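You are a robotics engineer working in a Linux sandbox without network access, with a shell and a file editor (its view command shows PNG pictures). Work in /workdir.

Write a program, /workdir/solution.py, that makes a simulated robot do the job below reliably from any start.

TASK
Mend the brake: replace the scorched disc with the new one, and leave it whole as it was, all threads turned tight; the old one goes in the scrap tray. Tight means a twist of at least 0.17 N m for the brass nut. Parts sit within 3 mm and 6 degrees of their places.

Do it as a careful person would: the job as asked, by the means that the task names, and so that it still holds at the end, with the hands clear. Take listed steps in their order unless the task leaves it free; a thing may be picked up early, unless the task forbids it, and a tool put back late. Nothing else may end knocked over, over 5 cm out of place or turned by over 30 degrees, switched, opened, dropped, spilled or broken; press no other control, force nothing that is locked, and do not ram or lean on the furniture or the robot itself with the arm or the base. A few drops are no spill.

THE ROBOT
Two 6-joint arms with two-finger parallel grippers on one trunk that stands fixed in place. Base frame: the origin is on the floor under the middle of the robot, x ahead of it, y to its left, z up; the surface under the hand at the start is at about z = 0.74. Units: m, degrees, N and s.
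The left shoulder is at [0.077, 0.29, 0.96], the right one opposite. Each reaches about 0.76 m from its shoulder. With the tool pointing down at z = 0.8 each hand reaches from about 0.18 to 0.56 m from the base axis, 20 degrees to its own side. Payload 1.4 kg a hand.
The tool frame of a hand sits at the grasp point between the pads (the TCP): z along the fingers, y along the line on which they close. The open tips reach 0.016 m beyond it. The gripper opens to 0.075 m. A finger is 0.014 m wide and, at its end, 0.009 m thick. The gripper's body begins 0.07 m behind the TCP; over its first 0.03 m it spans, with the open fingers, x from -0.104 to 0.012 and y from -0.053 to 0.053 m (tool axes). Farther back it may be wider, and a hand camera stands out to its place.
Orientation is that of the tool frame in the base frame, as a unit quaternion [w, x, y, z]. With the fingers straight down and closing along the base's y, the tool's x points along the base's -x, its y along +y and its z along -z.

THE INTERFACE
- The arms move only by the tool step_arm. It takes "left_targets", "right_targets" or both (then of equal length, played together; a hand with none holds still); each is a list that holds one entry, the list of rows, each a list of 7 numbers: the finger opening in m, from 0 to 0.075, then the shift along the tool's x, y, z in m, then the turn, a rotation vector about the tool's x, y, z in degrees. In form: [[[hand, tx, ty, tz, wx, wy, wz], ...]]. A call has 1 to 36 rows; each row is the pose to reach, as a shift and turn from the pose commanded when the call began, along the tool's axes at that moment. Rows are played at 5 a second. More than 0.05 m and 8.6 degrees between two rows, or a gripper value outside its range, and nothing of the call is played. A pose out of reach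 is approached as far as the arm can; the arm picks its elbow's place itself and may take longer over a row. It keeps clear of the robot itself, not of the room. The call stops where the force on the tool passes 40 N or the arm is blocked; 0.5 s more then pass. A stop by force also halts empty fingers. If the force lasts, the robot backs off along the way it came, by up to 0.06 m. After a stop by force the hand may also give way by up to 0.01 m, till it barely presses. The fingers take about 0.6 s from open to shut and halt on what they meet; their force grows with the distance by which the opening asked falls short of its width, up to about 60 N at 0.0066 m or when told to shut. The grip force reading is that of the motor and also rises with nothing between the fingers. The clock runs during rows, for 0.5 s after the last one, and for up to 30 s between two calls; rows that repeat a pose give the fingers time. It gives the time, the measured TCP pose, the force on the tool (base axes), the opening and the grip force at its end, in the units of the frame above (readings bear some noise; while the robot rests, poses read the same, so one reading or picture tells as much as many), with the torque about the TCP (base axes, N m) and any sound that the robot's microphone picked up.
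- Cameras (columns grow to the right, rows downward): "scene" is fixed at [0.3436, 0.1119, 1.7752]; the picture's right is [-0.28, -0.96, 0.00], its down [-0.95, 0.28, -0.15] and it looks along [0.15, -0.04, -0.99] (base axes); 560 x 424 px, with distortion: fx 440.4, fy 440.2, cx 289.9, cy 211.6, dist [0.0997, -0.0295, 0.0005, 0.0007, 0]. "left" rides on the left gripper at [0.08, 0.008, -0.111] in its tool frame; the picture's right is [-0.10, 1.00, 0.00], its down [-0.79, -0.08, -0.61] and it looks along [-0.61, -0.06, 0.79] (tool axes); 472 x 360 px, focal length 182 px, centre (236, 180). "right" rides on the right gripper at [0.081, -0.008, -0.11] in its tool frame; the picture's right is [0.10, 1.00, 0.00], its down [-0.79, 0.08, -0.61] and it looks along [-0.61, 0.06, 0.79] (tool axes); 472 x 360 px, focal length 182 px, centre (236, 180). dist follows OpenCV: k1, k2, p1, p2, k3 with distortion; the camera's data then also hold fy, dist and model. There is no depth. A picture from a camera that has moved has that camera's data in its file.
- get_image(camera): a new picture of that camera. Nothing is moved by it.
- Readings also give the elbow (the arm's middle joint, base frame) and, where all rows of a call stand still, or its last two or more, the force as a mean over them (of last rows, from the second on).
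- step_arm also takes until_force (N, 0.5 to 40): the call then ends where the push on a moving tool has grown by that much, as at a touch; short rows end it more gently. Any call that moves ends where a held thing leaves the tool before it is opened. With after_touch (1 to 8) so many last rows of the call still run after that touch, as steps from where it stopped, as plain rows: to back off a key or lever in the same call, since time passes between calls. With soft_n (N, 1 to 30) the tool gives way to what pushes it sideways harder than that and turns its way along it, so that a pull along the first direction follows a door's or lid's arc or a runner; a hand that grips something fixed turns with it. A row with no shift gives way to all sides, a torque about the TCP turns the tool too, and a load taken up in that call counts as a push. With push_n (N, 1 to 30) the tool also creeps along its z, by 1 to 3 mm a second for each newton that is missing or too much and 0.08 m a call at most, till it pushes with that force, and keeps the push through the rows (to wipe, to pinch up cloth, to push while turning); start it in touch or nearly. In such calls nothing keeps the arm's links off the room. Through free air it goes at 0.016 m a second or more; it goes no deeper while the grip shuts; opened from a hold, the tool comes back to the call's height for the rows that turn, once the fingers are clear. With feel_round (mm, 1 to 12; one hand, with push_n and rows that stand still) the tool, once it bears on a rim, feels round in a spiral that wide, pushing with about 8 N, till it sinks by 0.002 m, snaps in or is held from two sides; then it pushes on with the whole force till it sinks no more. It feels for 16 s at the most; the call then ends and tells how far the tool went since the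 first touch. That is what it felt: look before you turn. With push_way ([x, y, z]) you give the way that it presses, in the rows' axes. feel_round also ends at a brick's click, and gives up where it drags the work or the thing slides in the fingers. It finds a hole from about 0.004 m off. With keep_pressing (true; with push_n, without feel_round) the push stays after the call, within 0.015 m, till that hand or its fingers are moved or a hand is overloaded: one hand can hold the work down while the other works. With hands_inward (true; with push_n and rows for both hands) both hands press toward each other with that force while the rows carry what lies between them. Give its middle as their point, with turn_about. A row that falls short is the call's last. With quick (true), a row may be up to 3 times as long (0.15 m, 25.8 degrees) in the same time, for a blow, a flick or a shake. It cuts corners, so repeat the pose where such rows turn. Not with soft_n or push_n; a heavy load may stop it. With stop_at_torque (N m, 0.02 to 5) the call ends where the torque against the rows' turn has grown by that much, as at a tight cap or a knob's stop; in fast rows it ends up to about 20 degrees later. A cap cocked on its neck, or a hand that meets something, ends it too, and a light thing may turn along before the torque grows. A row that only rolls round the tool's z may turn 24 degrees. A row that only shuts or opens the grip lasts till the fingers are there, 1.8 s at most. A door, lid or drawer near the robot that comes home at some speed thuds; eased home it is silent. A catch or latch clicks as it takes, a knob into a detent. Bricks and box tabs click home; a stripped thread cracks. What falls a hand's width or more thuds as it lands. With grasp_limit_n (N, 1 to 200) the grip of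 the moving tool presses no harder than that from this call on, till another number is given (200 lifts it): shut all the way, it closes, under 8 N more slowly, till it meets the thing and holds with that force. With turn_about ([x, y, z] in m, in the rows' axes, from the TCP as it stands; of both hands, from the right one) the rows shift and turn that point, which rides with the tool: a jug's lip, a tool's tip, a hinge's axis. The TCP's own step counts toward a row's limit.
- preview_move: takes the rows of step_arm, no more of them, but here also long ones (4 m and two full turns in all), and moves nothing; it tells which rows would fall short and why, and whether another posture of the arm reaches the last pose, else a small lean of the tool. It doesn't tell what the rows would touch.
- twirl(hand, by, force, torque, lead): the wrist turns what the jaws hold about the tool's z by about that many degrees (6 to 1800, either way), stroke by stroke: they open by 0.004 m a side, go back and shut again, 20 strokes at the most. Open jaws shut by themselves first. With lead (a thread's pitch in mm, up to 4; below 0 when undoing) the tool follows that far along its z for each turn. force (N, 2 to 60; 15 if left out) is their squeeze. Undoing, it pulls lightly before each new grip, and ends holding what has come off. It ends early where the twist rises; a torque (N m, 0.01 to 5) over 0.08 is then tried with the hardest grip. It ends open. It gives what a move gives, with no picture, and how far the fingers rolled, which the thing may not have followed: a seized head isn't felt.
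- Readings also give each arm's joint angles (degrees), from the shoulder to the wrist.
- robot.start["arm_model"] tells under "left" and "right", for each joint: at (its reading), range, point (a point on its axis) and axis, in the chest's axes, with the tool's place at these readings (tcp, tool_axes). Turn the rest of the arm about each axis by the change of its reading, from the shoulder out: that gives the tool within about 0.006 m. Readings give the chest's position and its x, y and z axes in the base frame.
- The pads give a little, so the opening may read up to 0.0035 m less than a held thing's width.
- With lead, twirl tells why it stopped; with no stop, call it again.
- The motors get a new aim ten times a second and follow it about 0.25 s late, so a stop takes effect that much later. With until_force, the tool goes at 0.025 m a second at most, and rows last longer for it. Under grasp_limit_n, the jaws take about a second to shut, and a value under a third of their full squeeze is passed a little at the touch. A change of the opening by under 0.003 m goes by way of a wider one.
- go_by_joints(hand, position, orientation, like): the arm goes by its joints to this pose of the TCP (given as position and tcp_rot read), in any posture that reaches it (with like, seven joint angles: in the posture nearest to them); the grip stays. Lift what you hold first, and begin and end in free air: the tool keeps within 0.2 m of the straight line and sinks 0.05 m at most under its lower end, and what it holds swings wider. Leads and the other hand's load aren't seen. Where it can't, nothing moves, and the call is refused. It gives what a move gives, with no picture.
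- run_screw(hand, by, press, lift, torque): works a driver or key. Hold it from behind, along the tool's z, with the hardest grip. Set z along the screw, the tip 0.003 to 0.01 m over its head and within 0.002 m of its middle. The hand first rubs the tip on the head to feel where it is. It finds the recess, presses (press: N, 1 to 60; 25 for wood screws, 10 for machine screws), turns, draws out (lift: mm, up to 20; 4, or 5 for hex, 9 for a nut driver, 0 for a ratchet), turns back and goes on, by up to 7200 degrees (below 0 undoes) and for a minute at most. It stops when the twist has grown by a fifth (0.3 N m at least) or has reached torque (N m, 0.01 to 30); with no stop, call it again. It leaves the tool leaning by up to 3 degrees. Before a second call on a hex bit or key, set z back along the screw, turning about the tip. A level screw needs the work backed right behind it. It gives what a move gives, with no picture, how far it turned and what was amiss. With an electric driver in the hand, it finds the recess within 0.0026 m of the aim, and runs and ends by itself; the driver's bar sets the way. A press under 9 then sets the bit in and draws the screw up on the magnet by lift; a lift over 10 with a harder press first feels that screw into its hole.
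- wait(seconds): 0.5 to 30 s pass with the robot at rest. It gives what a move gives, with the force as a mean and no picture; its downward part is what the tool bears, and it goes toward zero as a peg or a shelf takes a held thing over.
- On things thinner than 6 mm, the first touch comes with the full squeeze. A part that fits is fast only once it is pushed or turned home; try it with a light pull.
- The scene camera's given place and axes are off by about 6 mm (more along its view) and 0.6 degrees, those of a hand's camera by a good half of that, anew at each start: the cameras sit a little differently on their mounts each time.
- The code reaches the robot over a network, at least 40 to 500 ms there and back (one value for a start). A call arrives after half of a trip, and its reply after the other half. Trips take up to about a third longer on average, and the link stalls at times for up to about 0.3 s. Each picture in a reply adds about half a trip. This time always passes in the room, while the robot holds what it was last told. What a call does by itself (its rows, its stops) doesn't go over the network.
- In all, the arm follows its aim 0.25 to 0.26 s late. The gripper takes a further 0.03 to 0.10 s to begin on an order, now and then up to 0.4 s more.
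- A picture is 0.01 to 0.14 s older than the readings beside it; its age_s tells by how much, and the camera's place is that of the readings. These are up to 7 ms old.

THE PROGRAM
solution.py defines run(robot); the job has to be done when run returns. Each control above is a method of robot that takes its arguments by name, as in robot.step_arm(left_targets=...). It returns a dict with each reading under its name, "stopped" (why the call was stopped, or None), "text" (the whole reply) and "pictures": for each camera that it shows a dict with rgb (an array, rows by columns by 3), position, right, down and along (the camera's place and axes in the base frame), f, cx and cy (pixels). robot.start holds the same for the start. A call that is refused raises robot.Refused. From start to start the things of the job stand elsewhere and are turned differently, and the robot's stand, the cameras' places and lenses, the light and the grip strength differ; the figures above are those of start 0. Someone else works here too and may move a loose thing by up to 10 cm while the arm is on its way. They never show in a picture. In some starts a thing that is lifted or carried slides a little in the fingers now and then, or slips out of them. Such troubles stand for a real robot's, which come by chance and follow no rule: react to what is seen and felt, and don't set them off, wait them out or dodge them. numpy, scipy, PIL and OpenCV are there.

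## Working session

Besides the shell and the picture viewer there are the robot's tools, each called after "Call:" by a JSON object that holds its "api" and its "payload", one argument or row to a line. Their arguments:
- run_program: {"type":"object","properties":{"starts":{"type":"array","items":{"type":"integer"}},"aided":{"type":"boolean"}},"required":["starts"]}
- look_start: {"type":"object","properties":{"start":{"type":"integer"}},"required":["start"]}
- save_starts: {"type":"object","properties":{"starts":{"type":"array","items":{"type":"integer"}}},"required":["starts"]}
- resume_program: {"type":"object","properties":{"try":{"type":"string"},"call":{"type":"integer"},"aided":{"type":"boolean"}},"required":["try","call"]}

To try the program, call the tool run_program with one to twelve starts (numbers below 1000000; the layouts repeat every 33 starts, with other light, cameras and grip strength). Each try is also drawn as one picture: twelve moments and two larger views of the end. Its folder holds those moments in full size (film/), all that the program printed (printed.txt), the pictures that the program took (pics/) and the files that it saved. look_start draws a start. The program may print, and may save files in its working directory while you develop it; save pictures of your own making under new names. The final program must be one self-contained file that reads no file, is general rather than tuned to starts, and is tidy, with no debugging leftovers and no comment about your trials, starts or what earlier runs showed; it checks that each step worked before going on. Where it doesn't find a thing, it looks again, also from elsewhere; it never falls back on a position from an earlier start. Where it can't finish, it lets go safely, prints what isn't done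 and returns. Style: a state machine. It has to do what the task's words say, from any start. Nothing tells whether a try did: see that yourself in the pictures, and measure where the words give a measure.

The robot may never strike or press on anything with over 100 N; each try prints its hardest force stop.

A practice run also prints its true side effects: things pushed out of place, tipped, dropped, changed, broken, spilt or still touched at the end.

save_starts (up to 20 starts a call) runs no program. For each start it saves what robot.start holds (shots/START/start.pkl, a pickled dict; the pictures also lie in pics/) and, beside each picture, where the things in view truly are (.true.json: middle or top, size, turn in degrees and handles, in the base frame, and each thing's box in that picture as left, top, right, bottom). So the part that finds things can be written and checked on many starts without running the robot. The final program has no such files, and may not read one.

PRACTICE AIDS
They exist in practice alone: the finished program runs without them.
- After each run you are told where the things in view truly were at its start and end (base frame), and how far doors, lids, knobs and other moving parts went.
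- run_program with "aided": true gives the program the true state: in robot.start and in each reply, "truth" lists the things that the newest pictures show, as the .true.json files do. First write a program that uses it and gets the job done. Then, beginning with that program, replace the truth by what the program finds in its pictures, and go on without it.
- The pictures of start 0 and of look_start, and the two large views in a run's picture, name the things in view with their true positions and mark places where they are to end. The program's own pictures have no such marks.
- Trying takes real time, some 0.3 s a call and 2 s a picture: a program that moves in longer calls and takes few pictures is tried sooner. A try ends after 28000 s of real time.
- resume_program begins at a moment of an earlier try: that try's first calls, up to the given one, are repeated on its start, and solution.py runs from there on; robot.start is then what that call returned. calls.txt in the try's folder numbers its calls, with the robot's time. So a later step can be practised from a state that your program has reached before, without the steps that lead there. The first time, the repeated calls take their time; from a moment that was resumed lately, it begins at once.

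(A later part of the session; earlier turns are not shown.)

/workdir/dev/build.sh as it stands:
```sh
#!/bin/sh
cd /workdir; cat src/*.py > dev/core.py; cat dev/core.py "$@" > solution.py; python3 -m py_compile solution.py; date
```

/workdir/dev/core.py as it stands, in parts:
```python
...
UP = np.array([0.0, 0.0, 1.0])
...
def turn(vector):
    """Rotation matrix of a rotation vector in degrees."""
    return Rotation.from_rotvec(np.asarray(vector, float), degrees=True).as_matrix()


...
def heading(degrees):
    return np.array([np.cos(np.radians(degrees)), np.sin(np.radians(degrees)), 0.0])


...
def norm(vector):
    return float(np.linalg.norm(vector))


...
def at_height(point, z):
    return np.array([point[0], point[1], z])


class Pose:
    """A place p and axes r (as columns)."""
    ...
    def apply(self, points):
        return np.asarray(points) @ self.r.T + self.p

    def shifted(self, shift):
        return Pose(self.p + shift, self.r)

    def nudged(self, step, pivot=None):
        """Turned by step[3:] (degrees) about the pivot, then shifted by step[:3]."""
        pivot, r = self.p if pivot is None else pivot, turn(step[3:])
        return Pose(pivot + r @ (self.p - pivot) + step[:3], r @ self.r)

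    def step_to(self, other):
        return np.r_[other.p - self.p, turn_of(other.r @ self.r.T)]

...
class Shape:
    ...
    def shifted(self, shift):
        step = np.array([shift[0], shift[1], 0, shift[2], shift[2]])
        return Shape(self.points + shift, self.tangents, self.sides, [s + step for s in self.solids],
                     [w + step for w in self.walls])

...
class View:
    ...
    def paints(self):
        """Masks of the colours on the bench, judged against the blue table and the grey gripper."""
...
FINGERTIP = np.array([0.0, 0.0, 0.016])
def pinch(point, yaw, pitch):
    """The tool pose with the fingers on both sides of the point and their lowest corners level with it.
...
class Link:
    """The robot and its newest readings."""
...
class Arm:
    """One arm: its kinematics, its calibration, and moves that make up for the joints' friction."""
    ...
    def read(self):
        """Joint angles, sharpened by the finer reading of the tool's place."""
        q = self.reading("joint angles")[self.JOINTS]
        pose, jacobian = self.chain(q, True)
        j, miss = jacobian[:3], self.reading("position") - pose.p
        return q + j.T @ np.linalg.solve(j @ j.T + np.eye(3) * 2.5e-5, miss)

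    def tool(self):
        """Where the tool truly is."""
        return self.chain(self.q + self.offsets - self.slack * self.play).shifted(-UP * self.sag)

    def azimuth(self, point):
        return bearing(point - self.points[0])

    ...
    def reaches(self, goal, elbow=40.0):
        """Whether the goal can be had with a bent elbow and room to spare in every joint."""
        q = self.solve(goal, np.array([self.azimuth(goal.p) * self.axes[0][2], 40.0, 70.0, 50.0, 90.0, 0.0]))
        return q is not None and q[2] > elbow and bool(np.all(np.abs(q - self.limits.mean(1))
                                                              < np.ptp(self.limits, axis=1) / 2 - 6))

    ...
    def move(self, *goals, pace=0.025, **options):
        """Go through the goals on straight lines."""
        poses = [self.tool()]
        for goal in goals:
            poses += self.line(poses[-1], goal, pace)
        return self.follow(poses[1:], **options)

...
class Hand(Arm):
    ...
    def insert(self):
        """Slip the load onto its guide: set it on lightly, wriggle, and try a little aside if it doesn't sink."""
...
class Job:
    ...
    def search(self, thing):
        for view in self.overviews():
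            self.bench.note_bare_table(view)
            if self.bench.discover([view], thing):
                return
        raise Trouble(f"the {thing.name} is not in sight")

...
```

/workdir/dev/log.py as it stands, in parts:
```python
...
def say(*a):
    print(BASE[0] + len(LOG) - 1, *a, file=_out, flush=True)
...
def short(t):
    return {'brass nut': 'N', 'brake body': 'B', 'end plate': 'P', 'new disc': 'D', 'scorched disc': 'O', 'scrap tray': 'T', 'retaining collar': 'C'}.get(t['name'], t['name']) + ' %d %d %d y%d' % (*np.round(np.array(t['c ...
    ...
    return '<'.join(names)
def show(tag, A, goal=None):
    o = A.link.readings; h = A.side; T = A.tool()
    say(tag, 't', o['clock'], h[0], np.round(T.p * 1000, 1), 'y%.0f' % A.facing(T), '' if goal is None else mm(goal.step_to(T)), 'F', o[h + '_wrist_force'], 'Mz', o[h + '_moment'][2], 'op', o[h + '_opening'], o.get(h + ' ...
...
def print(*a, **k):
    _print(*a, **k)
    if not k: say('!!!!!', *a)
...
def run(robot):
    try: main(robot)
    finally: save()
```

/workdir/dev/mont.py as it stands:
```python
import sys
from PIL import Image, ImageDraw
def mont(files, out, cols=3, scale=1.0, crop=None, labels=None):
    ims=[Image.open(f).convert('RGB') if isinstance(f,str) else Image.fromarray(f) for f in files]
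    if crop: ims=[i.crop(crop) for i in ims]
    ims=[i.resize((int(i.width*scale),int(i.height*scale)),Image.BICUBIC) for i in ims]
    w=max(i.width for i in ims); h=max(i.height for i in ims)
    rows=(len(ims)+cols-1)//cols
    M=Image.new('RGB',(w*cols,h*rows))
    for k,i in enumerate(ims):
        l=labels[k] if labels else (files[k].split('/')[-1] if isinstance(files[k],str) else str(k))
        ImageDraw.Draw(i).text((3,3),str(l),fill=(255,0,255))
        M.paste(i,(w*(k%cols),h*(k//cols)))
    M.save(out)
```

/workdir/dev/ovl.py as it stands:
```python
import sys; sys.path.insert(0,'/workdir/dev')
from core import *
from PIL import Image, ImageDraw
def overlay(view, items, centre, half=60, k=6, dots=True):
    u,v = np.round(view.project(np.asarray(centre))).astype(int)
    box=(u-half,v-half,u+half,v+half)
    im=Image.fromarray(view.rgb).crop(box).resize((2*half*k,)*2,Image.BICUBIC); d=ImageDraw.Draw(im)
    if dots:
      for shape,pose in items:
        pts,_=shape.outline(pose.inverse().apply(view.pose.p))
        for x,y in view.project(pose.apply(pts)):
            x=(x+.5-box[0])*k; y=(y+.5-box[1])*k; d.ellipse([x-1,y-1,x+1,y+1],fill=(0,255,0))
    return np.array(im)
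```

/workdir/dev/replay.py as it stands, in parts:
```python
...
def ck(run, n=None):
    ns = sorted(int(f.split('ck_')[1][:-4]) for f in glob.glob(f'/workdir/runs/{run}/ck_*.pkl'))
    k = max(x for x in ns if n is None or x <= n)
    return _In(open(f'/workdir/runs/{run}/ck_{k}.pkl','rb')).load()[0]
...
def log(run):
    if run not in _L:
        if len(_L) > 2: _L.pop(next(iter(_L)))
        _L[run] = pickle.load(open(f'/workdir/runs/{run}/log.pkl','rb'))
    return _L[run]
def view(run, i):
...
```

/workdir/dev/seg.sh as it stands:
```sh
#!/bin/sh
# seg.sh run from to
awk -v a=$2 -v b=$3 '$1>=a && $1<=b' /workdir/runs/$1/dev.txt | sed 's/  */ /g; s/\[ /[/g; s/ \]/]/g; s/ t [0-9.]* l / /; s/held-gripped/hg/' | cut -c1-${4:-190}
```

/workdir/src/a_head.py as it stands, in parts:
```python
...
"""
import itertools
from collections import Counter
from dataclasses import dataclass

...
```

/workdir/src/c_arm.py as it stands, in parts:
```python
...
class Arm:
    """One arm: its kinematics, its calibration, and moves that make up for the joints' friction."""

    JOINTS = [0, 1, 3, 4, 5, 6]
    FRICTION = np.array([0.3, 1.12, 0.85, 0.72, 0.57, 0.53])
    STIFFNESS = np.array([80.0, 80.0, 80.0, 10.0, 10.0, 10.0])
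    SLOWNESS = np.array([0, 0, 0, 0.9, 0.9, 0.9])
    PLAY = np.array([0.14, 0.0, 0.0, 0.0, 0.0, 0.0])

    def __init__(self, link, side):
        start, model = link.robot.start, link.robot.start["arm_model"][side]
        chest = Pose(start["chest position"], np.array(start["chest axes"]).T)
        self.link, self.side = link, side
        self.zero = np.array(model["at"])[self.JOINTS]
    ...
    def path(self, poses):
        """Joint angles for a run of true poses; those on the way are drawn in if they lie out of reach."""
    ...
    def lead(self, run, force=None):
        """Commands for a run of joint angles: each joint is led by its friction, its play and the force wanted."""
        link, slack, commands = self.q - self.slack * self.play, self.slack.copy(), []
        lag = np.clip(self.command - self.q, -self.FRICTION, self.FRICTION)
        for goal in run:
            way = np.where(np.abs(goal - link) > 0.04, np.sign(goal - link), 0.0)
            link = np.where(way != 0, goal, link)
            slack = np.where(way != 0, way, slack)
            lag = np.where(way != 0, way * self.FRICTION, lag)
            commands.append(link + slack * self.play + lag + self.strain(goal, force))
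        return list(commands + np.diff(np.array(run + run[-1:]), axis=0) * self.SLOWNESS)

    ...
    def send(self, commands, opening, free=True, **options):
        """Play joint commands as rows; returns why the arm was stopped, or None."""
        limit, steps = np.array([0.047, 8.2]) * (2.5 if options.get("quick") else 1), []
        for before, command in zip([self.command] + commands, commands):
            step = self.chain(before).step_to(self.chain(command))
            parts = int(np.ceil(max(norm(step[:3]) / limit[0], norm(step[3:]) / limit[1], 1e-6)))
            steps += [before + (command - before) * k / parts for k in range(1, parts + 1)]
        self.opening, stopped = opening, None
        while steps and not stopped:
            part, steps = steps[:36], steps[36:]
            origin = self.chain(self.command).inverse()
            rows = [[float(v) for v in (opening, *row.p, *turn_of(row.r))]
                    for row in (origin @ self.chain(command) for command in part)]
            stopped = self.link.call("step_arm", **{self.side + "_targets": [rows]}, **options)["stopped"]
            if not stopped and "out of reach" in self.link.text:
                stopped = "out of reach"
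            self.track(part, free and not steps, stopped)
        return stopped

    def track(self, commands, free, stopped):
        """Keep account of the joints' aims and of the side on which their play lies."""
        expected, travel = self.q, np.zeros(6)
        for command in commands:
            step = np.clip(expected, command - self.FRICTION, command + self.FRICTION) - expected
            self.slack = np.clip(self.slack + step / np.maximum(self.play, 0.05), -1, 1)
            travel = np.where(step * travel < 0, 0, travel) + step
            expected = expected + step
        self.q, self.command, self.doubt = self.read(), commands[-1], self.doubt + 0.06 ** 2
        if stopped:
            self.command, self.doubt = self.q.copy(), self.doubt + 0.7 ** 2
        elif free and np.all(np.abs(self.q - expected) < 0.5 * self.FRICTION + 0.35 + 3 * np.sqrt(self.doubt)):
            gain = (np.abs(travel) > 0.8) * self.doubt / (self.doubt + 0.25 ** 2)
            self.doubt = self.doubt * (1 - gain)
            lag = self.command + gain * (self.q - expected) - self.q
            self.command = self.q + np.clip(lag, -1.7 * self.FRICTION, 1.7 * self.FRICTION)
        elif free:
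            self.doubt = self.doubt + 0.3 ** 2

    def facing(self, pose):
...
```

```bash
cd /workdir && cat dev/sub.py && cat > dev/x_trim.py <<'E'

class A2(Arm):
    def fr(self, q): self.FRICTION = np.array([.32,.76+.95*np.sin(np.radians(q[1])),.78,.66,.62,.55])
    def lead(self, run, force=None):
        self.fr(run[-1]); return Arm.lead(self, run, force)
    def track(self, commands, free, stopped):
        expected, travel = self.q, np.zeros(6)
        for command in commands:
            step = np.clip(expected, command - self.FRICTION, command + self.FRICTION) - expected
            self.slack = np.clip(self.slack + step / np.maximum(self.play, 0.05), -1, 1)
            travel = np.where(step * travel < 0, 0, travel) + step
            expected = expected + step
        self.q, self.command, self.doubt = self.read(), commands[-1], self.doubt + 0.015 ** 2
        if stopped: self.command, self.doubt = self.q.copy(), self.doubt + 0.7 ** 2
        elif free:
            gain = (np.abs(travel) > 0.8) * self.doubt / (self.doubt + np.array([.15,.3,.5,.4,.2,.2]) ** 2)
            self.doubt = self.doubt * (1 - gain); self.command = self.command + gain * (self.q - expected)
def wig(A, goal, s, lift):
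    az = A.azimuth(goal.p)
    return goal.nudged(np.r_[UP * lift, 2.0 * heading(az) + s * 2.5 * heading(az + 90)], goal.apply(FINGERTIP))
def main(robot):
    link = Link(robot); R = Arm(link, 'right'); R.move(pinch(at_height(R.points[0] + 0.2 * heading(-35), 0.965), -35, 0))
    A = A2(link, 'left'); out = {}
    for v in ('direct', 'wig+', 'wig-'):
        rng = np.random.default_rng(1)
        for rad, pitch in ((.40, 16), (.50, 20), (.545, 28)):
            for k in range(6):
                p = at_height(A.points[0] + rad * heading(-20 + rng.uniform(-4, 4)), .85)
                for _ in range(20):
                    goal = pinch(p, A.azimuth(p) + rng.uniform(-70, 70), pitch)
                    if A.reaches(goal, 42): break
                try:
                    A.move(goal.shifted(UP * .022)); E = []; aim = goal
                    s = 1 if v == 'wig+' else -1
                    for t in range(3):
                        if v == 'direct': A.move(goal, pace=.006, settle=3 if t == 0 else 2)
                        else:
                            A.move(*[wig(A, aim, s, .004)] * 1, aim, pace=.002, settle=2)
                            aim = aim.shifted(0.8 * (goal.p - A.tool().p))
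                        E.append(A.tool().p - goal.p)
                    A.move(aim.shifted(-UP * .006), pace=.002); E.append(A.tool().p - goal.p + UP * .006)
                    out.setdefault((v, rad), []).append((np.array(E) * 1000, A.q[2]))
                except Trouble as e: say('trouble', e)
    pickle.dump(out, open('out.pkl', 'wb'))
E
sed -i 's/^def show(tag, A, goal=None):/def show(tag, A, goal=None):\n    if not hasattr(A, "load"): A.load = None/' dev/log.py; dev/build.sh dev/log.py dev/x_trim.py
```

```text
def sub(p, *pairs):
    p='/workdir/src/'+p if '/' not in p else p
    s=open(p).read()
    for a,b in pairs:
        assert s.count(a)==1, (s.count(a), a)
        s=s.replace(a,b)
    open(p,'w').write(s)
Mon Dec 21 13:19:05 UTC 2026
```

Call:
{"api": "run_program", "payload": {
  "starts": [7,23],
  "aided": true
}}

```text
start 7: the program ran to its end; ended at 685 s after 271 calls; force stops 0; side effects: none; picture: runs/014_start7/film.png
truly, at the start (base frame, m): new disc middle [0.431, -0.027, 0.744], turned 50.0 degrees; end plate middle [0.505, 0.11, 0.788], turned -90.0 degrees; brass nut middle [0.544, 0.11, 0.798], turned -90.0 degrees; brass nut middle [0.485, 0.144, 0.798], turned -90.0 degrees; brass nut middle [0.485, 0.076, 0.798], turned -90.0 degrees; scrap tray top [0.528, -0.162, 0.744], turned 162.0 degrees; brake body middle [0.505, 0.11, 0.767], turned -90.0 degrees; scrap tray middle [0.528, -0.162, 0.754], turned 162.0 degrees
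truly, at the end (base frame, m): new disc middle [0.431, -0.027, 0.744], turned 50.0 degrees; end plate middle [0.505, 0.11, 0.788], turned -90.0 degrees; brass nut middle [0.544, 0.11, 0.798], turned -90.0 degrees; brass nut middle [0.485, 0.144, 0.798], turned -90.0 degrees; brass nut middle [0.485, 0.076, 0.798], turned -90.0 degrees; scrap tray top [0.528, -0.162, 0.744], turned 162.0 degrees; brake body middle [0.505, 0.11, 0.767], turned -90.0 degrees; brake leaflet middle [0.847, 0.145, 0.873], turned -83.0 degrees; steel cycloid disc middle [0.434, -0.449, 0.744], turned -55.0 degrees; scrap tray middle [0.528, -0.162, 0.754], turned 162.0 degrees; bronze cycloid disc middle [0.435, -0.549, 0.744], turned -75.0 degrees; output flange middle [0.535, -0.43, 0.769], turned -80.0 degrees; eccentric cam middle [0.525, -0.5, 0.744], turned 20.0 degrees; eccentric cam middle [0.525, -0.56, 0.744], turned -50.0 degrees; reducer base middle [0.495, -0.7, 0.761], turned -90.0 degrees

start 23: the program ran to its end; ended at 721 s after 271 calls; force stops 0; side effects: none; picture: runs/014_start23/film.png
truly, at the start (base frame, m): new disc middle [0.475, -0.017, 0.744], turned -156.0 degrees; end plate middle [0.555, 0.11, 0.788], turned -90.0 degrees; brass nut middle [0.594, 0.11, 0.798], turned -90.0 degrees; brass nut middle [0.536, 0.144, 0.798], turned -90.0 degrees; brass nut middle [0.536, 0.076, 0.798], turned -90.0 degrees; scrap tray top [0.582, -0.203, 0.744], turned -82.0 degrees; brake body middle [0.555, 0.11, 0.767], turned -90.0 degrees; scrap tray middle [0.582, -0.203, 0.754], turned -82.0 degrees; steel cycloid disc middle [0.484, -0.449, 0.744], turned -55.0 degrees
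truly, at the end (base frame, m): new disc middle [0.475, -0.017, 0.744], turned -156.0 degrees; end plate middle [0.555, 0.11, 0.788], turned -90.0 degrees; brass nut middle [0.594, 0.11, 0.798], turned -90.0 degrees; brass nut middle [0.536, 0.144, 0.798], turned -90.0 degrees; brass nut middle [0.536, 0.076, 0.798], turned -90.0 degrees; scrap tray top [0.582, -0.203, 0.744], turned -82.0 degrees; brake body middle [0.555, 0.11, 0.767], turned -90.0 degrees; brake leaflet middle [0.794, 0.229, 0.873], turned -97.0 degrees; steel cycloid disc middle [0.484, -0.449, 0.744], turned -55.0 degrees; scrap tray middle [0.582, -0.203, 0.754], turned -82.0 degrees; bronze cycloid disc middle [0.485, -0.549, 0.744], turned -75.0 degrees; output flange middle [0.585, -0.43, 0.769], turned -80.0 degrees; eccentric cam middle [0.575, -0.5, 0.744], turned 20.0 degrees; eccentric cam middle [0.575, -0.56, 0.744], turned -50.0 degrees
```

```bash
cd /workdir && python3 - <<'E'
import pickle,numpy as np
np.set_printoptions(precision=1,suppress=True)
O=[pickle.load(open(f'runs/014_start{s}/out.pkl','rb')) for s in (7,23)]
for k in sorted(O[0],key=lambda k:k[1]):
    E=np.array([e for o in O for e,_ in o[k]]); el=np.mean([q for o in O for _,q in o[k]])
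    print(k,'el %.0f'%el,*[np.sqrt((E[:,t]**2).mean(0)) for t in range(4)],'mean',E[:,0].mean(0),E[:,3].mean(0))
E
```

```text
('direct', 0.4) el 96 [0.9 0.7 0.8] [1.  0.5 1.1] [0.8 0.5 1. ] [0.6 0.4 0.8] mean [-0.4  0.1 -0.7] [-0.3  0.1 -0.7]
('wig+', 0.4) el 96 [0.6 0.6 0.8] [0.5 0.5 0.5] [0.6 0.5 0.6] [0.7 0.7 0.9] mean [-0.2 -0.1 -0.7] [-0.1 -0.2  0.4]
('wig-', 0.4) el 96 [1.1 0.6 1.3] [0.6 0.5 0.7] [0.4 0.5 0.5] [1.  0.4 1.1] mean [-0.9  0.2 -1. ] [0.9 0.  0.8]
('direct', 0.5) el 65 [0.9 0.7 1.6] [0.6 0.4 1.5] [0.5 0.4 1.2] [0.7 0.7 1.2] mean [-0.5  0.  -0.8] [-0.   0.2 -0.8]
('wig+', 0.5) el 65 [0.5 0.6 0.8] [0.4 0.7 1.1] [0.4 0.6 0.5] [0.7 0.8 1.4] mean [-0.3  0.2 -0. ] [-0.3 -0.1 -0.5]
('wig-', 0.5) el 64 [0.6 0.8 1.4] [0.5 0.6 0.6] [0.7 0.7 0.8] [0.7 1.1 1.7] mean [-0.3 -0.  -1.2] [ 0.3 -0.9  1.1]
('direct', 0.545) el 63 [0.9 0.6 1.5] [0.9 0.5 1.6] [0.8 0.5 1.3] [0.6 0.6 0.9] mean [-0.4  0.4 -0.6] [-0.   0.1 -0.2]
('wig+', 0.545) el 62 [1.  0.5 1. ] [0.7 0.6 0.6] [0.9 0.8 0.9] [1.2 0.9 2. ] mean [-0.8 -0.2 -0.7] [ 0.8 -0.1  1.1]
('wig-', 0.545) el 63 [0.7 0.6 1. ] [1.  0.7 0.8] [0.8 0.9 0.6] [0.8 0.8 2.7] mean [ 0.3 -0.2 -0.4] [0.4 0.2 1.1]
```

```bash
cd /workdir/dev && python3 - <<'E'
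import pickle,numpy as np
np.set_printoptions(precision=1,suppress=True,linewidth=200)
S=pickle.load(open('/tmp/seq_013_start23.pkl','rb'))
n=0
for s in S:
    if 560<=s['i']<=600 and s['who']: print(s['i'],s['who'][:12].ljust(12),str(s['flag'])[:12],'q',s['q'],'lag',s['cs'][-1]-s['q'],len(s['cs']))
print([ (s['i'],s['flag'][:30]) for s in S if s['flag'] and s['flag']!='bad'][:20])
S=pickle.load(open('/tmp/seq_013_start14.pkl','rb'))
for s in S:
    if 431<=s['i']<=441 or 567<=s['i']<=576: print(s['i'],s['who'][:12].ljust(12),str(s['flag'])[:12],'lag',s['cs'][-1]-s['q'],len(s['cs']))
print([s['flag'] for s in S if s['flag']][:2])
E
```

```text
560 stand_round< False q [ 20.   63.1  45.3  54.8 107.6  49.5] lag [ 0.5  1.8 -1.8  1.2  0.8  1.1] 21
562 grip<grip_ch False q [ 20.1  63.3  44.8  55.2 107.7  49.8] lag [ 0.5  1.6 -1.3  0.8  0.7  0.8] 2
563 stroke<run_d False q [ 20.1  63.2  45.4  54.7 107.8  49.8] lag [ 0.4  2.6  1.5  1.9 -0.3  0.7] 3
564 stroke<run_d False q [ 14.1  64.1  43.9  55.8  69.8 -50.5] lag [-0.2  3.9  1.3  2.1  0.7 -0.6] 18
565 ease<stroke  False q [ 14.1  64.   43.8  55.9  69.7 -50.5] lag [-0.1  1.5  0.8  0.4  0.8 -0. ] 4
567 withdraw<rec False q [ 14.1  59.9  49.4  54.1  69.6 -50.5] lag [  6.4   5.6 -16.1  11.7  39.9 100.7] 7
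568 take<fetch   bad q [  7.6  38.1 101.4  27.4  88.6  -1.1] lag [ 14.1  33.4 -80.2  50.4  25.   62.1] 19
570 take<fetch   bad q [  7.8  38.2 101.4  27.5  88.6  -1.1] lag [ 13.9  33.3 -80.2  50.3  25.   62.1] 12
572 take<fetch   bad q [  8.1  38.3 101.1  27.7  88.8  -0.9] lag [ 13.6  33.2 -79.9  50.1  24.8  61.9] 12
574 take<fetch   bad q [  8.   38.3 101.4  27.1  88.8  -0.9] lag [ 13.7  33.2 -80.2  50.7  24.9  61.9] 12
576 take<fetch   bad q [  8.   38.4 101.3  27.4  88.8  -0.9] lag [ 13.7  33.1 -80.1  50.5  24.8  61.9] 12
578 withdraw<rec bad q [  7.7  30.9 100.9  35.7  88.8  -1. ] lag [ 14.   40.6 -79.6  42.1  24.8  62. ] 10
579 take<fetch   bad q [  8.   38.4 101.2  27.7  88.8  -0.8] lag [ 13.7  33.1 -80.   50.2  24.8  61.8] 10
581 take<fetch   bad q [  8.   38.3 101.3  27.3  88.8  -0.8] lag [ 13.7  33.2 -80.1  50.5  24.8  61.8] 12
583 take<fetch   bad q [  8.   38.3 101.3  27.7  88.8  -0.9] lag [ 13.7  33.2 -80.1  50.2  24.8  61.9] 12
585 take<fetch   bad q [  8.   38.4 101.2  27.5  88.8  -0.8] lag [ 13.7  33.1 -80.   50.3  24.8  61.8] 12
587 take<fetch   bad q [  8.   38.3 101.5  27.2  88.8  -0.9] lag [ 13.7  33.2 -80.3  50.6  24.9  61.9] 12
589 withdraw<rec bad q [  7.7  30.7 101.   35.8  88.8  -0.9] lag [ 14.   40.8 -79.8  42.   24.8  61.9] 10
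590 take<fetch   bad q [  8.   38.2 101.7  27.1  88.9  -0.9] lag [ 13.7  33.4 -80.4  50.8  24.8  61.9] 11
592 take<fetch   bad q [  8.1  38.4 101.4  27.4  88.8  -0.7] lag [ 13.6  33.1 -80.2  50.5  24.8  61.7] 12
594 take<fetch   bad q [ 8.4 37.4 96.9 32.1 88.8 -0.7] lag [ 13.3  34.1 -75.7  45.7  24.9  61.7] 12
596 take<fetch   bad q [ 8.5 38.9 98.3 28.7 88.8 -0.7] lag [ 13.2  32.6 -77.1  49.1  24.8  61.7] 7
598 take<fetch   bad q [ 8.6 40.2 99.  26.7 88.8 -0.7] lag [ 13.1  31.3 -77.8  51.2  24.8  61.7] 7
599 trim<take    bad q [ 8.7 40.6 98.8 26.8 88.9 -0.5] lag [ 13.   30.9 -77.6  51.1  24.8  61.5] 4
600 trim<take    bad q [ 8.7 40.6 98.8 27.2 88.9 -0.3] lag [ 13.   30.9 -77.6  50.7  24.8  61.3] 4
[(566, 'reach'), (662, 'stopped in row 3 (left hand): '), (678, 'stopped in row 26 (left hand):'), (719, 'stopped in row 9 (left hand): '), (726, 'stopped in row 8 (left hand): '), (733, 'stopped in row 7 (left hand): '), (794, 'stopped in row 20 (left hand):'), (816, 'stopped in row 6 (left hand): '), (841, 'stopped in row 8 (left hand): '), (852, 'reach')]
431 grip<grip_ch False lag [-0.3  1.  -0.6  0.5 -0.2  0.4] 2
432 stroke<run_d False lag [0.4 0.9 2.3 0.5 1.3 0.6] 3
433 stroke<run_d stopped in r lag [  0.6   4.2  -1.1   6.6   0.1 -25.9] 32
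434 grip<leave<r False lag [-0.   0.   0.   0.1 -0.1 -1. ] 2
435 withdraw<lea False lag [ 0.  -1.2 -0.9  0.7 -0.1 -1.1] 7
436 take<fetch   False lag [-0.4  1.5 -0.8 -0.5  0.1 -1.3] 25
438 take<fetch   False lag [-0.4  1.7 -2.2  0.9 -1.1 -2.5] 5
440 take<fetch   False lag [ 0.   1.7 -0.7 -0.2 -1.  -2.5] 7
567 grip<grip_ch False lag [-0.4  1.  -0.9  0.1 -0.2 -1.7] 2
568 stroke<run_d False lag [ 0.1  2.7  0.4 -0.1  1.4 -1.5] 3
569 stroke<run_d stopped in r lag [ 0.1  2.8  0.3  0.9  0.8 -4.1] 32
570 grip<leave<r False lag [-0.  0.  0.  0.  0.  0.] 2
571 withdraw<lea False lag [-0.  -1.5 -0.5  0.2  0.   0.1] 7
572 take<fetch   False lag [-0.2  1.1 -0.4 -0.5  0.5  0.5] 26
574 take<fetch   False lag [ 0.3  0.9 -1.2 -0.6  0.5  0.5] 7
576 take<fetch   False lag [-0.3  0.9  0.2 -0.7  0.4  0.2] 7
['stopped in row 27 (left hand): the torque grew by the amount asked; the commanded pose is now the measured one', 'stopped in row 30 (left hand): the torque grew by the amount asked; the commanded pose is now the measured one']
```

```bash
cd /workdir/dev && python3 - <<'E'
from replay import *
np.set_printoptions(precision=1,suppress=True,linewidth=200)
L=log('013_start23')
for i in (565,566,567,852):
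    n,kw,o=L[i]; r=np.array(kw['left_targets'][0]); print(i,{k:v for k,v in kw.items() if k!='left_targets'},len(r),o['clock']); print(r[:3]*[1e3,1e3,1e3,1e3,1,1,1]); print([l for l in o['text'].split('\n') if 'reach' in l], o['left_joint angles'])
E
dev=1; cd ..; dev/seg.sh 013_start23 566 570 150;  dev/seg.sh 013_start23 592 596 150
```

```text
565 {} 3 1645.9
[[  0.  -19.5  10.6 -21.4  -3.4  -2.7   1.1]
 [  0.  -19.5  10.6 -21.4  -3.4  -2.7   1.1]
 [  0.  -19.5  10.6 -21.4  -3.4  -2.7   1.1]]
[] [14.1, 64.0, 0.0, 43.8, 55.9, 69.7, -50.5]
566 {} 20 1648.2
[[ 44.    0.    0.    0.   -0.   -0.   -0. ]
 [ 44.  -13.2   5.5  -9.7  -4.3  -1.4  -5.1]
 [ 44.  -27.   10.5 -20.   -8.4  -3.4 -10.3]]
["left hand out of reach, approached as far as the arm can: row 1 (row 1: the arm can't take that pose from this posture; short by 0.0 m and 3.0 degrees)"] [14.2, 63.9, 0.0, 43.7, 56.0, 69.6, -50.4]
567 {} 6 1650.4
[[ 44.   -7.3  -3.2 -20.7   0.3   0.3  -0.2]
 [ 44.  -10.7  -3.9 -28.8   0.4   0.3  -0.2]
 [ 44.  -18.8   1.8 -35.9  -0.9  -0.7   0.4]]
[] [14.1, 59.9, 0.0, 49.4, 54.1, 69.6, -50.5]
852 {} 1 2463.9
[[44.  0.  0.  0. -0.  0.  0.]]
["left hand out of reach, approached as far as the arm can: row 1 (row 1: the arm can't take that pose from this posture; short by 0.0 m and 3.0 degrees)"] [16.8, 55.8, 0.0, 59.6, 39.1, 85.1, -8.5]
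566 >> step_arm left hand out of reach, approached as far as the arm can: row 1 (row 1: the arm can't take that pose from this posture; short by 0.0 m
566 !!!!! run_down: the left arm was stopped: out of reach
567 withdraw<recover [573. 149.2 826.9] y-67 [-8.2 3.1 -17.7 -0. -0.2 0.] F [5.9, -1.3, 0.1] Mz 0.07 op 0.0446 0.1 
567 ===== start nut real 2108
568 take<fetch [445.6 247.4 776.6] y-9 [-11. 7.9 -23. 0. 0.6 -0.] F [0.8, -0.3, 0.5] Mz -0.04 op 0.0446 0.0 
569 truth N 588 135 799 y-175 | N 467 236 753 y-148
569 see nut ok q [0.81] 459.7 239.4 738.5 y-91.1 t0.1
570 take<fetch [445.4 248.5 776.4] y-9 [-11. 8.6 -22.7 0. 0.7 0.1] F [0.8, 0.1, 1.1] Mz -0.04 op 0.0446 0.1 
592 take<fetch [445.2 246.9 775.3] y-8 [-11.8 7.1 -23.5 0.2 0.8 0.2] F [0.8, 0.0, 1.4] Mz -0.08 op 0.0446 0.1 
593 see nut ok q [0.81] 460.5 239.0 738.1 y-91.1 t0.1
594 take<fetch [458. 242.5 798.2] y-9 [0.7 2.9 -0.5 0. -0. -0.1] F [-0.3, -0.2, 0.7] Mz -0.07 op 0.0446 0.1 
595 see nut ok q [0.83] 459.7 239.4 738.1 y-91.1 t0.1
596 take<fetch [458.5 242. 783.2] y-9 [2. 2.1 2.5 -0. -0.5 -0.2] F [0.7, 0.2, 1.4] Mz -0.02 op 0.0446 0.1 
```

```bash
cd /workdir/dev && cat > t_reach.py <<'E'
from replay import *
np.set_printoptions(precision=1,suppress=True,linewidth=200)
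for run in ['013_start23','013_start14','013_start16','013_start6']:
    L=log(run); A=ck(run).left
    def P(o): return Pose(o['left_position'],Rotation.from_quat(np.roll(o['left_tcp_rot'],-1)).as_matrix())
    C=P(L[0][2]); M=C; out=[]
    for i,(n,kw,o) in enumerate(L):
        if n!='step_arm' or 'left_targets' not in kw: continue
        r=np.array(kw['left_targets'][0]); short='out of reach' in o['text']
        if np.abs(r[0,1:]).max()<1e-6:
            d=C.step_to(M); out.append((round(norm(d[3:]),1),round(norm(d[:3])*1000),i,short,round(r[0,0]*1000)))
        M=P(o)
        if o['stopped']: C=M
        elif not short: C=C@Pose(r[-1,1:4],turn(r[-1,4:]))
    print(run,sorted(out)[::-1][:9],[x for x in out if x[3]])
E
python3 t_reach.py; cd ..; dev/seg.sh 013_start23 846 853 150; grep -l "out of reach" runs/*/dev.txt runs/*/printed.txt 2>/dev/null | head
```

```text
013_start23 [(5.1, 16, 731, False, 44), (5.1, 15, 732, False, 0), (5.0, 12, 602, False, 0), (4.7, 13, 802, False, 0), (4.7, 6, 667, False, 44), (4.5, 17, 806, False, 44), (4.4, 11, 661, False, 0), (4.4, 10, 629, False, 44), (4.3, 9, 628, False, 36)] [(2.8, 20, 566, True, 44), (2.7, 20, 852, True, 44)]
013_start14 [(3.8, 6, 630, False, 0), (3.7, 23, 318, False, 38), (3.6, 9, 644, False, 0), (3.3, 5, 531, False, 44), (3.2, 16, 501, False, 44), (3.2, 4, 535, False, 44), (3.2, 3, 559, False, 44), (3.0, 4, 551, False, 44), (3.0, 4, 539, False, 44)] []
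013_start16 [(3.7, 25, 440, False, 38), (3.2, 13, 101, False, 44), (2.7, 19, 394, False, 0), (2.4, 17, 450, False, 0), (2.4, 16, 409, False, 68), (2.3, 15, 621, False, 0), (2.3, 5, 126, False, 44), (2.3, 5, 119, False, 44), (2.2, 22, 382, False, 71)] []
013_start6 [(3.9, 25, 386, False, 38), (2.9, 19, 366, False, 0), (2.7, 16, 448, False, 0), (2.7, 15, 151, False, 0), (2.6, 16, 636, False, 0), (2.6, 16, 331, False, 0), (2.5, 15, 355, False, 68), (2.4, 20, 921, False, 44), (2.2, 18, 222, False, 44)] []
846 stand_round<tighten [576.3 137. 819.7] y-2 [-0. -0.9 2.8 0.1 -0.3 -0.1] F [0.5, -0.4, 2.0] Mz 0.04 op 0.0444 0.0 
847 see brake ok q [0.57] 546.8 122.9 740.0 y22.4 t0.6
847 sits nut q 0.74 rise 0.1 tilt 0.0 count 0.4
848 grip<grip_checked<tighten [576.4 137.6 819.2] y-2 F [1.5, -1.4, 4.4] Mz 0.0 op 0.0228 52.1 
849 stroke<tighten [574.1 137.6 815.8] y-2 [-1.8 0. -1.6 0.2 0.3 -0.] F [-1.6, 0.6, 14.5] Mz -0.03 op 0.0228 52.2 
850 stroke<tighten [574.7 140.2 815.4] y-26 [-2. 0. -1.9 0.2 0.6 0.5] F [-5.3, 0.5, 14.0] Mz 0.08 op 0.0228 51.7 
851 ease<stroke [576.7 139.3 818.9] y-26 [2. -0.9 3.6 -0.2 -0.6 -0.1] F [4.8, -1.1, 7.3] Mz 0.03 op 0.0228 52.2 
852 >> step_arm left hand out of reach, approached as far as the arm can: row 1 (row 1: the arm can't take that pose from this posture; short by 0.0 m
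852 grip<leave<tighten [576.7 137.8 819.9] y-26 F [-0.8, -0.1, 0.6] Mz -0.01 op 0.0434 0.1 
853 withdraw<leave [565.8 142.6 822.7] y-26 [-10.9 4.9 -21.9 -0.1 0.1 0.2] F [2.1, -0.8, -2.1] Mz 0.03 op 0.0434 0.0 
853 !!!!! tighten: a nut did not come tight
runs/010_start23/dev.txt
runs/011_start14/dev.txt
runs/012_start15/dev.txt
runs/012_start26/dev.txt
runs/013_start23/dev.txt
runs/012_start15/printed.txt
runs/012_start26/printed.txt
runs/013_start23/printed.txt
```

```bash
cd /workdir/dev && cat > t_reach2.py <<'E'
from replay import *
import re
np.set_printoptions(precision=1,suppress=True,linewidth=200)
for run in ['010_start23','011_start14','012_start15','012_start26']:
    try: L=log(run)
    except Exception as e: print(run,e); continue
    for side in ('left','right'):
        def P(o): return Pose(o[side+'_position'],Rotation.from_quat(np.roll(o[side+'_tcp_rot'],-1)).as_matrix())
        o0=next(e[2] for e in L if 'left_position' in e[2]); C=P(o0); alt=None; k=0
        for i,(n,kw,o) in enumerate(e[:3] for e in L):
            if n!='step_arm' or side+'_targets' not in kw: continue
            r=np.array(kw[side+'_targets'][0]); m=re.search(r'as far as the arm can: row (\d+).*',o['text'])
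            j=int(m[1])-1 if m else -1; S=Pose(r[j,1:4],turn(r[j,4:])); M=P(o)
            C=C@S
            if alt: alt=[a@S for a in alt]; k-=1; print('    next',i,'lag if kept',C.step_to(M)*[1e3,1e3,1e3,1,1,1],'if measured',alt[0].step_to(M)*[1e3,1e3,1e3,1,1,1]); alt=alt if k else None
            if m: print(run,side,i,len(r),m[0][20:150],o['stopped'],'lag',C.step_to(M)*[1e3,1e3,1e3,1,1,1]); alt=[M]; k=1
            if o['stopped']: C=M
E
python3 t_reach2.py | head -30
```

```text
010_start23 left 103 14 n: row 11 (row 11: the arm can't take that pose from this posture; short by 0.013 m and 2.0 degrees) None lag [ 1.3 -5.5  4.8 -0.7 -1.  -4.7]
    next 105 lag if kept [-3.6 -2.2 -8.2 -1.3  1.  -6.6] if measured [ -4.3   3.3 -13.1  -0.6   2.   -2. ]
011_start14 left 49 14 n: row 6 (row 6: the arm would meet the other arm; short by 0.02 m and 0.0 degrees) None lag [  92.5  -95.4 -149.3   -8.2  -26.2  -21.4]
    next 51 lag if kept [  82.9  -89.7 -147.4   -6.8  -23.7  -21.3] if measured [-6.7  8.7 -2.9  1.8  2.2  0.3]
011_start14 left 51 30 n: row 1 (row 1: the arm would meet the other arm; short by 0.004 m and 1.0 degrees) None lag [  82.9  -89.7 -147.4   -6.8  -23.7  -21.3]
    next 53 lag if kept [  83.2  -90.1 -147.4   -6.8  -23.8  -21.2] if measured [ 0.3 -0.4  0.  -0.1 -0.1  0.1]
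011_start14 left 54 12 n: row 9 (row 9: the arm would meet the other arm; short by 0.035 m and 4.0 degrees) None lag [  38.4  -59.8 -143.    -5.4  -22.7  -20.3]
    next 56 lag if kept [ 106.1  -63.1 -151.1   -5.2  -22.8  -20.4] if measured [-0.9  0.1  6.4  0.2 -0.2 -0.1]
012_start15 left 18 18 n: row 11 (row 11: the arm would meet the robot's body; short by 0.019 m and 1.0 degrees) None lag [ 24.2 -10.9   2.6   0.2  -1.6   0.2]
    next 19 lag if kept [ 23.7 -10.7   2.4   0.2  -1.5   0.3] if measured [-0.5  0.2 -0.2  0.   0.1  0.1]
012_start15 left 36 18 n: row 11 (row 11: the arm would meet the robot's body; short by 0.025 m and 1.0 degrees) None lag [ 46.3 -17.2   3.6   0.7  -2.6   0.8]
    next 37 lag if kept [ 46.1 -17.    3.5   0.7  -2.5   0.7] if measured [-0.2  0.2 -0.1  0.   0.1 -0.1]
012_start15 left 54 17 n: row 10 (row 10: the arm would meet the robot's body; short by 0.011 m and 0.0 degrees) None lag [ 59.4 -18.8   3.6   1.6  -3.1   0.7]
    next 55 lag if kept [ 57.6 -17.9   3.3   1.8  -2.6   0.7] if measured [-1.8  0.9 -0.3  0.2  0.4  0. ]
012_start15 left 72 18 n: row 11 (row 11: the arm would meet the robot's body; short by 0.022 m and 1.0 degrees) None lag [ 78.3 -29.   -0.1   1.3  -3.8   1. ]
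    next 73 lag if kept [ 78.2 -28.7  -0.3   1.4  -3.7   1.1] if measured [-0.1  0.3 -0.2  0.1  0.1  0.1]
012_start15 left 74 12 n: row 2 (row 2: the arm would meet the robot's body; short by 0.019 m and 5.0 degrees) None lag [ 95.8 -35.2  -1.   -0.2  -7.8   1.8]
    next 75 lag if kept [ 95.5 -35.   -1.1  -0.2  -7.8   1.8] if measured [-0.3  0.2 -0.1  0.  -0.  -0. ]
012_start26 left 18 19 n: row 13 (row 13: the arm would meet the robot's body; short by 0.004 m and 0.0 degrees) None lag [11.5 -2.   3.4  0.8 -0.7  0.5]
    next 19 lag if kept [10.2 -1.8  2.9  0.7 -0.5 -0.1] if measured [-1.3  0.2 -0.5 -0.2  0.2 -0.6]
```

```bash
cd /workdir && python3 - <<'E'
import sys; sys.path.insert(0,'dev'); from sub import sub
sub('c_arm.py',
("    FRICTION = np.array([0.3, 1.12, 0.85, 0.72, 0.57, 0.53])\n","    SCATTER = np.array([0.15, 0.3, 0.5, 0.4, 0.2, 0.2])\n"),
('''    def lead(self, run, force=None):''','''    @staticmethod
    def friction(q):
        """By how many degrees each joint trails its aim; the shoulder's friction grows with its load."""
        return np.array([0.32, 0.76 + 0.95 * abs(np.sin(np.radians(q[1]))), 0.78, 0.66, 0.62, 0.55])

    def lead(self, run, force=None):'''),
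("        lag = np.clip(self.command - self.q, -self.FRICTION, self.FRICTION)\n","        lag = np.clip(self.command - self.q, -self.friction(self.q), self.friction(self.q))\n"),
("way * self.FRICTION, lag)","way * self.friction(goal), lag)"),
('''            if not stopped and "out of reach" in self.link.text:
                stopped = "out of reach"
            self.track(part, free and not steps, stopped)
        return stopped
''','''            short = re.search(r"out of reach.*?row (\\d+)", self.link.text)
            self.track(part[:int(short[1])] if short else part, free and not (steps or stopped or short))
            if stopped or short:
                lag = 0.0 if stopped else np.clip(self.command - self.q, -self.friction(self.q), self.friction(self.q))
                self.command, self.doubt, stopped = self.q + lag, self.doubt + 1.0, stopped or "out of reach"
        return stopped
'''),
('''    def track(self, commands, free, stopped):
        """Keep account of the joints' aims and of the side on which their play lies."""''','''    def track(self, commands, free):
        """Keep account of the joints' aims, which a stop leaves in doubt, and of the side where their play lies."""'''),
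("np.clip(expected, command - self.FRICTION, command + self.FRICTION) - expected","np.clip(expected, command - self.friction(command), command + self.friction(command)) - expected"),
('''self.doubt + 0.06 ** 2
        if stopped:
            self.command, self.doubt = self.q.copy(), self.doubt + 0.7 ** 2
        elif free and np.all(np.abs(self.q - expected) < 0.5 * self.FRICTION + 0.35 + 3 * np.sqrt(self.doubt)):
            gain = (np.abs(travel) > 0.8) * self.doubt / (self.doubt + 0.25 ** 2)
            self.doubt = self.doubt * (1 - gain)
            lag = self.command + gain * (self.q - expected) - self.q
            self.command = self.q + np.clip(lag, -1.7 * self.FRICTION, 1.7 * self.FRICTION)
        elif free:
            self.doubt = self.doubt + 0.3 ** 2
''','''self.doubt + 0.015 ** 2
        if free:
            miss = (self.q - expected) * (np.abs(travel) > 0.8)
            gain = (miss != 0) * self.doubt / (self.doubt + self.SCATTER ** 2)
            surprise = np.maximum(np.abs((1 - gain) * miss) - 3 * self.SCATTER, 0)
            self.command, self.doubt = self.command + gain * miss, (1 - gain) * self.doubt + (0.2 * surprise) ** 2
'''))
sub('a_head.py',("import itertools\n","import itertools\nimport re\n"))
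E
grep -n FRICTION src/*.py dev/mock.py; dev/seg.sh 013_start14 622 668 150 | grep -v "see brake\|stand_round\|withdraw\|truth"
```

```text
dev/mock.py:67:                a.command = qc; a.q = np.clip(a.q, qc - a.FRICTION, qc + a.FRICTION); T = a.chain(a.q); F = 0
622 stroke<run_down [384.2 130.6 815.9] y-127 [-1.2 -2.1 0. -0.5 0.2 0.5] F [-6.2, 1.8, 0.6] Mz 0.08 op 0.0231 24.4 
624 sits nut q 0.71 rise 1.4 tilt 0.0 count 1.6
625 grip<grip_checked<run_down [382.2 126.3 815.9] y72 F [-3.6, 0.9, 0.4] Mz -0.04 op 0.0227 24.6 
626 >> step_arm stopped in row 9 (left hand): the torque grew by the amount asked; the commanded pose is now the measured one
626 stroke<run_down [379.9 130.5 816.] y-29 [-5.7 -1.8 0.4 -0. 0.5 98.8] F [0.3, 0.7, 1.6] Mz -0.27 op 0.0225 23.8 
628 sits nut q 0.76 rise 1.1 tilt 0.0 count 1.3
630 grip<grip_checked<run_down [381.9 126.9 815.3] y76 F [2.9, -2.5, 0.7] Mz 0.05 op 0.0225 37.2 
631 stroke<run_down [380.3 126.2 814.] y78 [-1.4 -1.1 -2.2 -0. 0.2 2.1] F [-3.4, 1.8, 7.3] Mz -0.06 op 0.0225 37.0 
632 >> step_arm stopped in row 16 (left hand): the torque grew by the amount asked; the commanded pose is now the measured one
632 stroke<run_down [380.6 129.3 814.6] y-11 [-4. -3.9 -1. -0.3 0.3 116.6] F [0.2, 1.8, 2.6] Mz -0.07 op 0.0225 37.1 
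634 sits nut q 0.72 rise 1.0 tilt 0.0 count 1.0
635 grip<grip_checked<run_down [380.7 126.1 815.4] y74 F [-4.2, 2.2, -0.3] Mz 0.0 op 0.0225 37.0 
636 stroke<run_down [381.1 126.3 815.1] y74 [-0.5 -0.6 -1.1 -0.4 -0.1 -0.] F [3.9, -2.5, 6.9] Mz -0.04 op 0.0225 36.6 
637 >> step_arm stopped in row 15 (left hand): the torque grew by the amount asked; the commanded pose is now the measured one
637 stroke<run_down [379.6 129.8 815.3] y-21 [-4.9 -2.9 -0.3 -0.6 0.5 107.2] F [0.3, 0.2, 0.5] Mz -0.25 op 0.0225 36.9 
638 grip<leave<run_down [377.3 122.4 815.9] y-19 F [-0.3, -1.0, 0.5] Mz -0.1 op 0.0436 0.0 
639 ===== tighten nut real 2054
643 sits nut q 0.67 rise 0.0 tilt 0.0 count 0.0
644 grip<grip_checked<tighten [378.5 129. 815.4] y-12 F [-1.2, 2.1, 3.8] Mz 0.03 op 0.0223 50.1 
645 stroke<tighten [378. 129.3 815.2] y-12 [-1.5 0.8 -2.1 0. 0.3 0.1] F [-0.5, 1.7, 6.5] Mz -0.08 op 0.0223 49.8 
646 >> step_arm stopped in row 14 (left hand): the torque grew by the amount asked; the commanded pose is now the measured one
646 stroke<tighten [379. 130.3 815.6] y-29 [-1.1 0.6 -1.7 -0.2 -0.1 8.] F [-0.8, -0.1, 2.8] Mz 0.06 op 0.0223 49.7 
647 grip<leave<tighten [375.1 123.4 816.6] y-29 F [-0.8, -2.1, 1.6] Mz 0.12 op 0.044 0.1 
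648 ===== tighten nut real 2085
652 sits nut q 0.65 rise -0.1 tilt 0.0 count 0.0
655 grip<grip_checked<tighten [380.5 196.8 815.5] y-3 F [2.3, -2.4, 0.3] Mz -0.06 op 0.0228 50.6 
656 stroke<tighten [379.6 196.7 814.7] y-3 [-1.6 0.3 -1.7 0.1 0.3 -0.] F [-1.4, -0.2, 4.1] Mz -0.06 op 0.0228 50.1 
657 >> step_arm stopped in row 9 (left hand): the torque grew by the amount asked; the commanded pose is now the measured one
657 stroke<tighten [380.2 197.8 814.9] y-14 [-1.4 -0. -1.3 0. -0.2 13.1] F [-0.7, 0.1, 2.6] Mz 0.0 op 0.0228 50.0 
658 grip<leave<tighten [380.3 197.7 815.] y-14 F [1.6, 0.0, 0.7] Mz -0.02 op 0.0437 0.1 
659 ===== tighten nut real 2111
663 sits nut q 0.58 rise -0.7 tilt 0.0 count 0.0
664 grip<grip_checked<tighten [437.3 160.9 817.6] y-5 F [-3.3, 0.8, 2.6] Mz 0.07 op 0.0226 50.4 
665 stroke<tighten [436.6 161.3 816.1] y-5 [-2. 0.5 -1.1 0.3 0.6 0.] F [-4.5, 1.0, 14.1] Mz 0.05 op 0.0226 50.1 
666 >> step_arm stopped in row 14 (left hand): the torque grew by the amount asked; the commanded pose is now the measured one
666 stroke<tighten [437.6 162.2 817.9] y-22 [-1.4 0. 0.7 -0.1 0.3 7.2] F [-1.4, -0.6, 3.2] Mz 0.02 op 0.0226 50.4 
667 grip<leave<tighten [437.7 162.1 818.3] y-22 F [0.8, 0.5, 0.4] Mz -0.04 op 0.0449 0.0 
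668 ===== inspect brake real 2142
```

```bash
cd /workdir && sed -i 's/a.FRICTION/a.friction(qc)/g' dev/mock.py; grep -n "not bare\|===== take_off\|===== put_away" runs/013_start14/dev.txt runs/013_start16/dev.txt | cut -c1-120; grep "carry_over<park" runs/013_start14/dev.txt | sed -n 1,14p | cut -c1-70
```

```text
runs/013_start14/dev.txt:277:195 ===== take_off end plate real 730
runs/013_start14/dev.txt:298:211 !!!!! take_off: the table is not bare where the end plate was to go
runs/013_start14/dev.txt:300:212 ===== put_away end plate real 773
runs/013_start14/dev.txt:310:218 !!!!! put_away: the table is not bare where the end plate was to go
runs/013_start14/dev.txt:312:219 ===== put_away end plate real 792
runs/013_start14/dev.txt:330:232 ===== take_off collar real 819
runs/013_start14/dev.txt:681:494 ===== put_away nut real 1517
runs/013_start16/dev.txt:347:245 ===== take_off end plate real 1068
runs/013_start16/dev.txt:373:265 !!!!! take_off: the table is not bare where the end plate was to go
runs/013_start16/dev.txt:375:266 ===== put_away end plate real 1109
runs/013_start16/dev.txt:386:274 ===== take_off collar real 1125
runs/013_start16/dev.txt:718:533 ===== put_away nut real 1678
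runs/013_start16/dev.txt:810:605 ===== put_away nut real 1850
runs/013_start16/dev.txt:852:637 ===== put_away nut real 1915
72 carry_over<park t 210.8 l [364.1 294.6 811.4] y-1 [-2.3  0.5 -2.  -
129 carry_over<park t 358.5 l [418.3 289.9 810.6] y-1 [-2.4 -0.3 -2.9 
131 carry_over<park t 361.9 l [397.6 347.  811. ] y8 [-1.3 -0.2 -2.6 -
188 carry_over<park t 505.7 l [433.3 302.2 810.5] y0 [-0.8  0.1 -2.   
206 carry_over<park t 534.7 l [320.7 399.8 800.2] y21 [-4.2 -1.4 -5.1 
208 carry_over<park t 538.4 l [357.7 426.5 801. ] y23 [-3.6 -2.5 -4.  
210 carry_over<park t 543.1 l [514.1 270.6 802.8] y-4 [-2.5 -1.7 -2.3 
213 carry_over<park t 549.6 l [404.  442.8 802.1] y23 [-5.2 -2.3 -3.  
215 carry_over<park t 553.3 l [476.3 418.5 805.8] y16 [-0.5 -3.3  0.7 
217 carry_over<park t 557.1 l [501.9 338.5 805.4] y5 [-0.6 -0.7  0.3  
220 carry_over<park t 563.0 l [489.1 475.8 805. ] y22 [-2.   2.6 -0.1 
222 carry_over<park t 567.2 l [331.7 484.4 801. ] y34 [-0.3 -1.3 -4.  
224 carry_over<park t 570.7 l [397.9 485.  803.1] y29 [ 0.4 -3.3 -2.1 
244 carry_over<park t 602.1 l [336.  350.7 800.2] y11 [-2.1 -1.3 -3.1 
```

```bash
cd /workdir/dev && cat ovl.py mont.py | head -40; python3 - <<'E'
from replay import *
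import cv2
run='013_start14'; ims=[]
for i in (207,209,211):
    v=view(run,i); P=[t for t in v.truth if t['name']=='end plate']
    p=v.paints()['table']; im=v.rgb.copy(); im2=im.copy(); im2[~p]//=3; ims.append(np.vstack([im,im2]))
cv2.imwrite('/tmp/a.png',np.hstack(ims)[...,::-1])
E
```

```text
import sys; sys.path.insert(0,'/workdir/dev')
from core import *
from PIL import Image, ImageDraw
def overlay(view, items, centre, half=60, k=6, dots=True):
    u,v = np.round(view.project(np.asarray(centre))).astype(int)
    box=(u-half,v-half,u+half,v+half)
    im=Image.fromarray(view.rgb).crop(box).resize((2*half*k,)*2,Image.BICUBIC); d=ImageDraw.Draw(im)
    if dots:
      for shape,pose in items:
        pts,_=shape.outline(pose.inverse().apply(view.pose.p))
        for x,y in view.project(pose.apply(pts)):
            x=(x+.5-box[0])*k; y=(y+.5-box[1])*k; d.ellipse([x-1,y-1,x+1,y+1],fill=(0,255,0))
    return np.array(im)
import sys
from PIL import Image, ImageDraw
def mont(files, out, cols=3, scale=1.0, crop=None, labels=None):
    ims=[Image.open(f).convert('RGB') if isinstance(f,str) else Image.fromarray(f) for f in files]
    if crop: ims=[i.crop(crop) for i in ims]
    ims=[i.resize((int(i.width*scale),int(i.height*scale)),Image.BICUBIC) for i in ims]
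    w=max(i.width for i in ims); h=max(i.height for i in ims)
    rows=(len(ims)+cols-1)//cols
    M=Image.new('RGB',(w*cols,h*rows))
    for k,i in enumerate(ims):
        l=labels[k] if labels else (files[k].split('/')[-1] if isinstance(files[k],str) else str(k))
        ImageDraw.Draw(i).text((3,3),str(l),fill=(255,0,255))
        M.paste(i,(w*(k%cols),h*(k//cols)))
    M.save(out)
```

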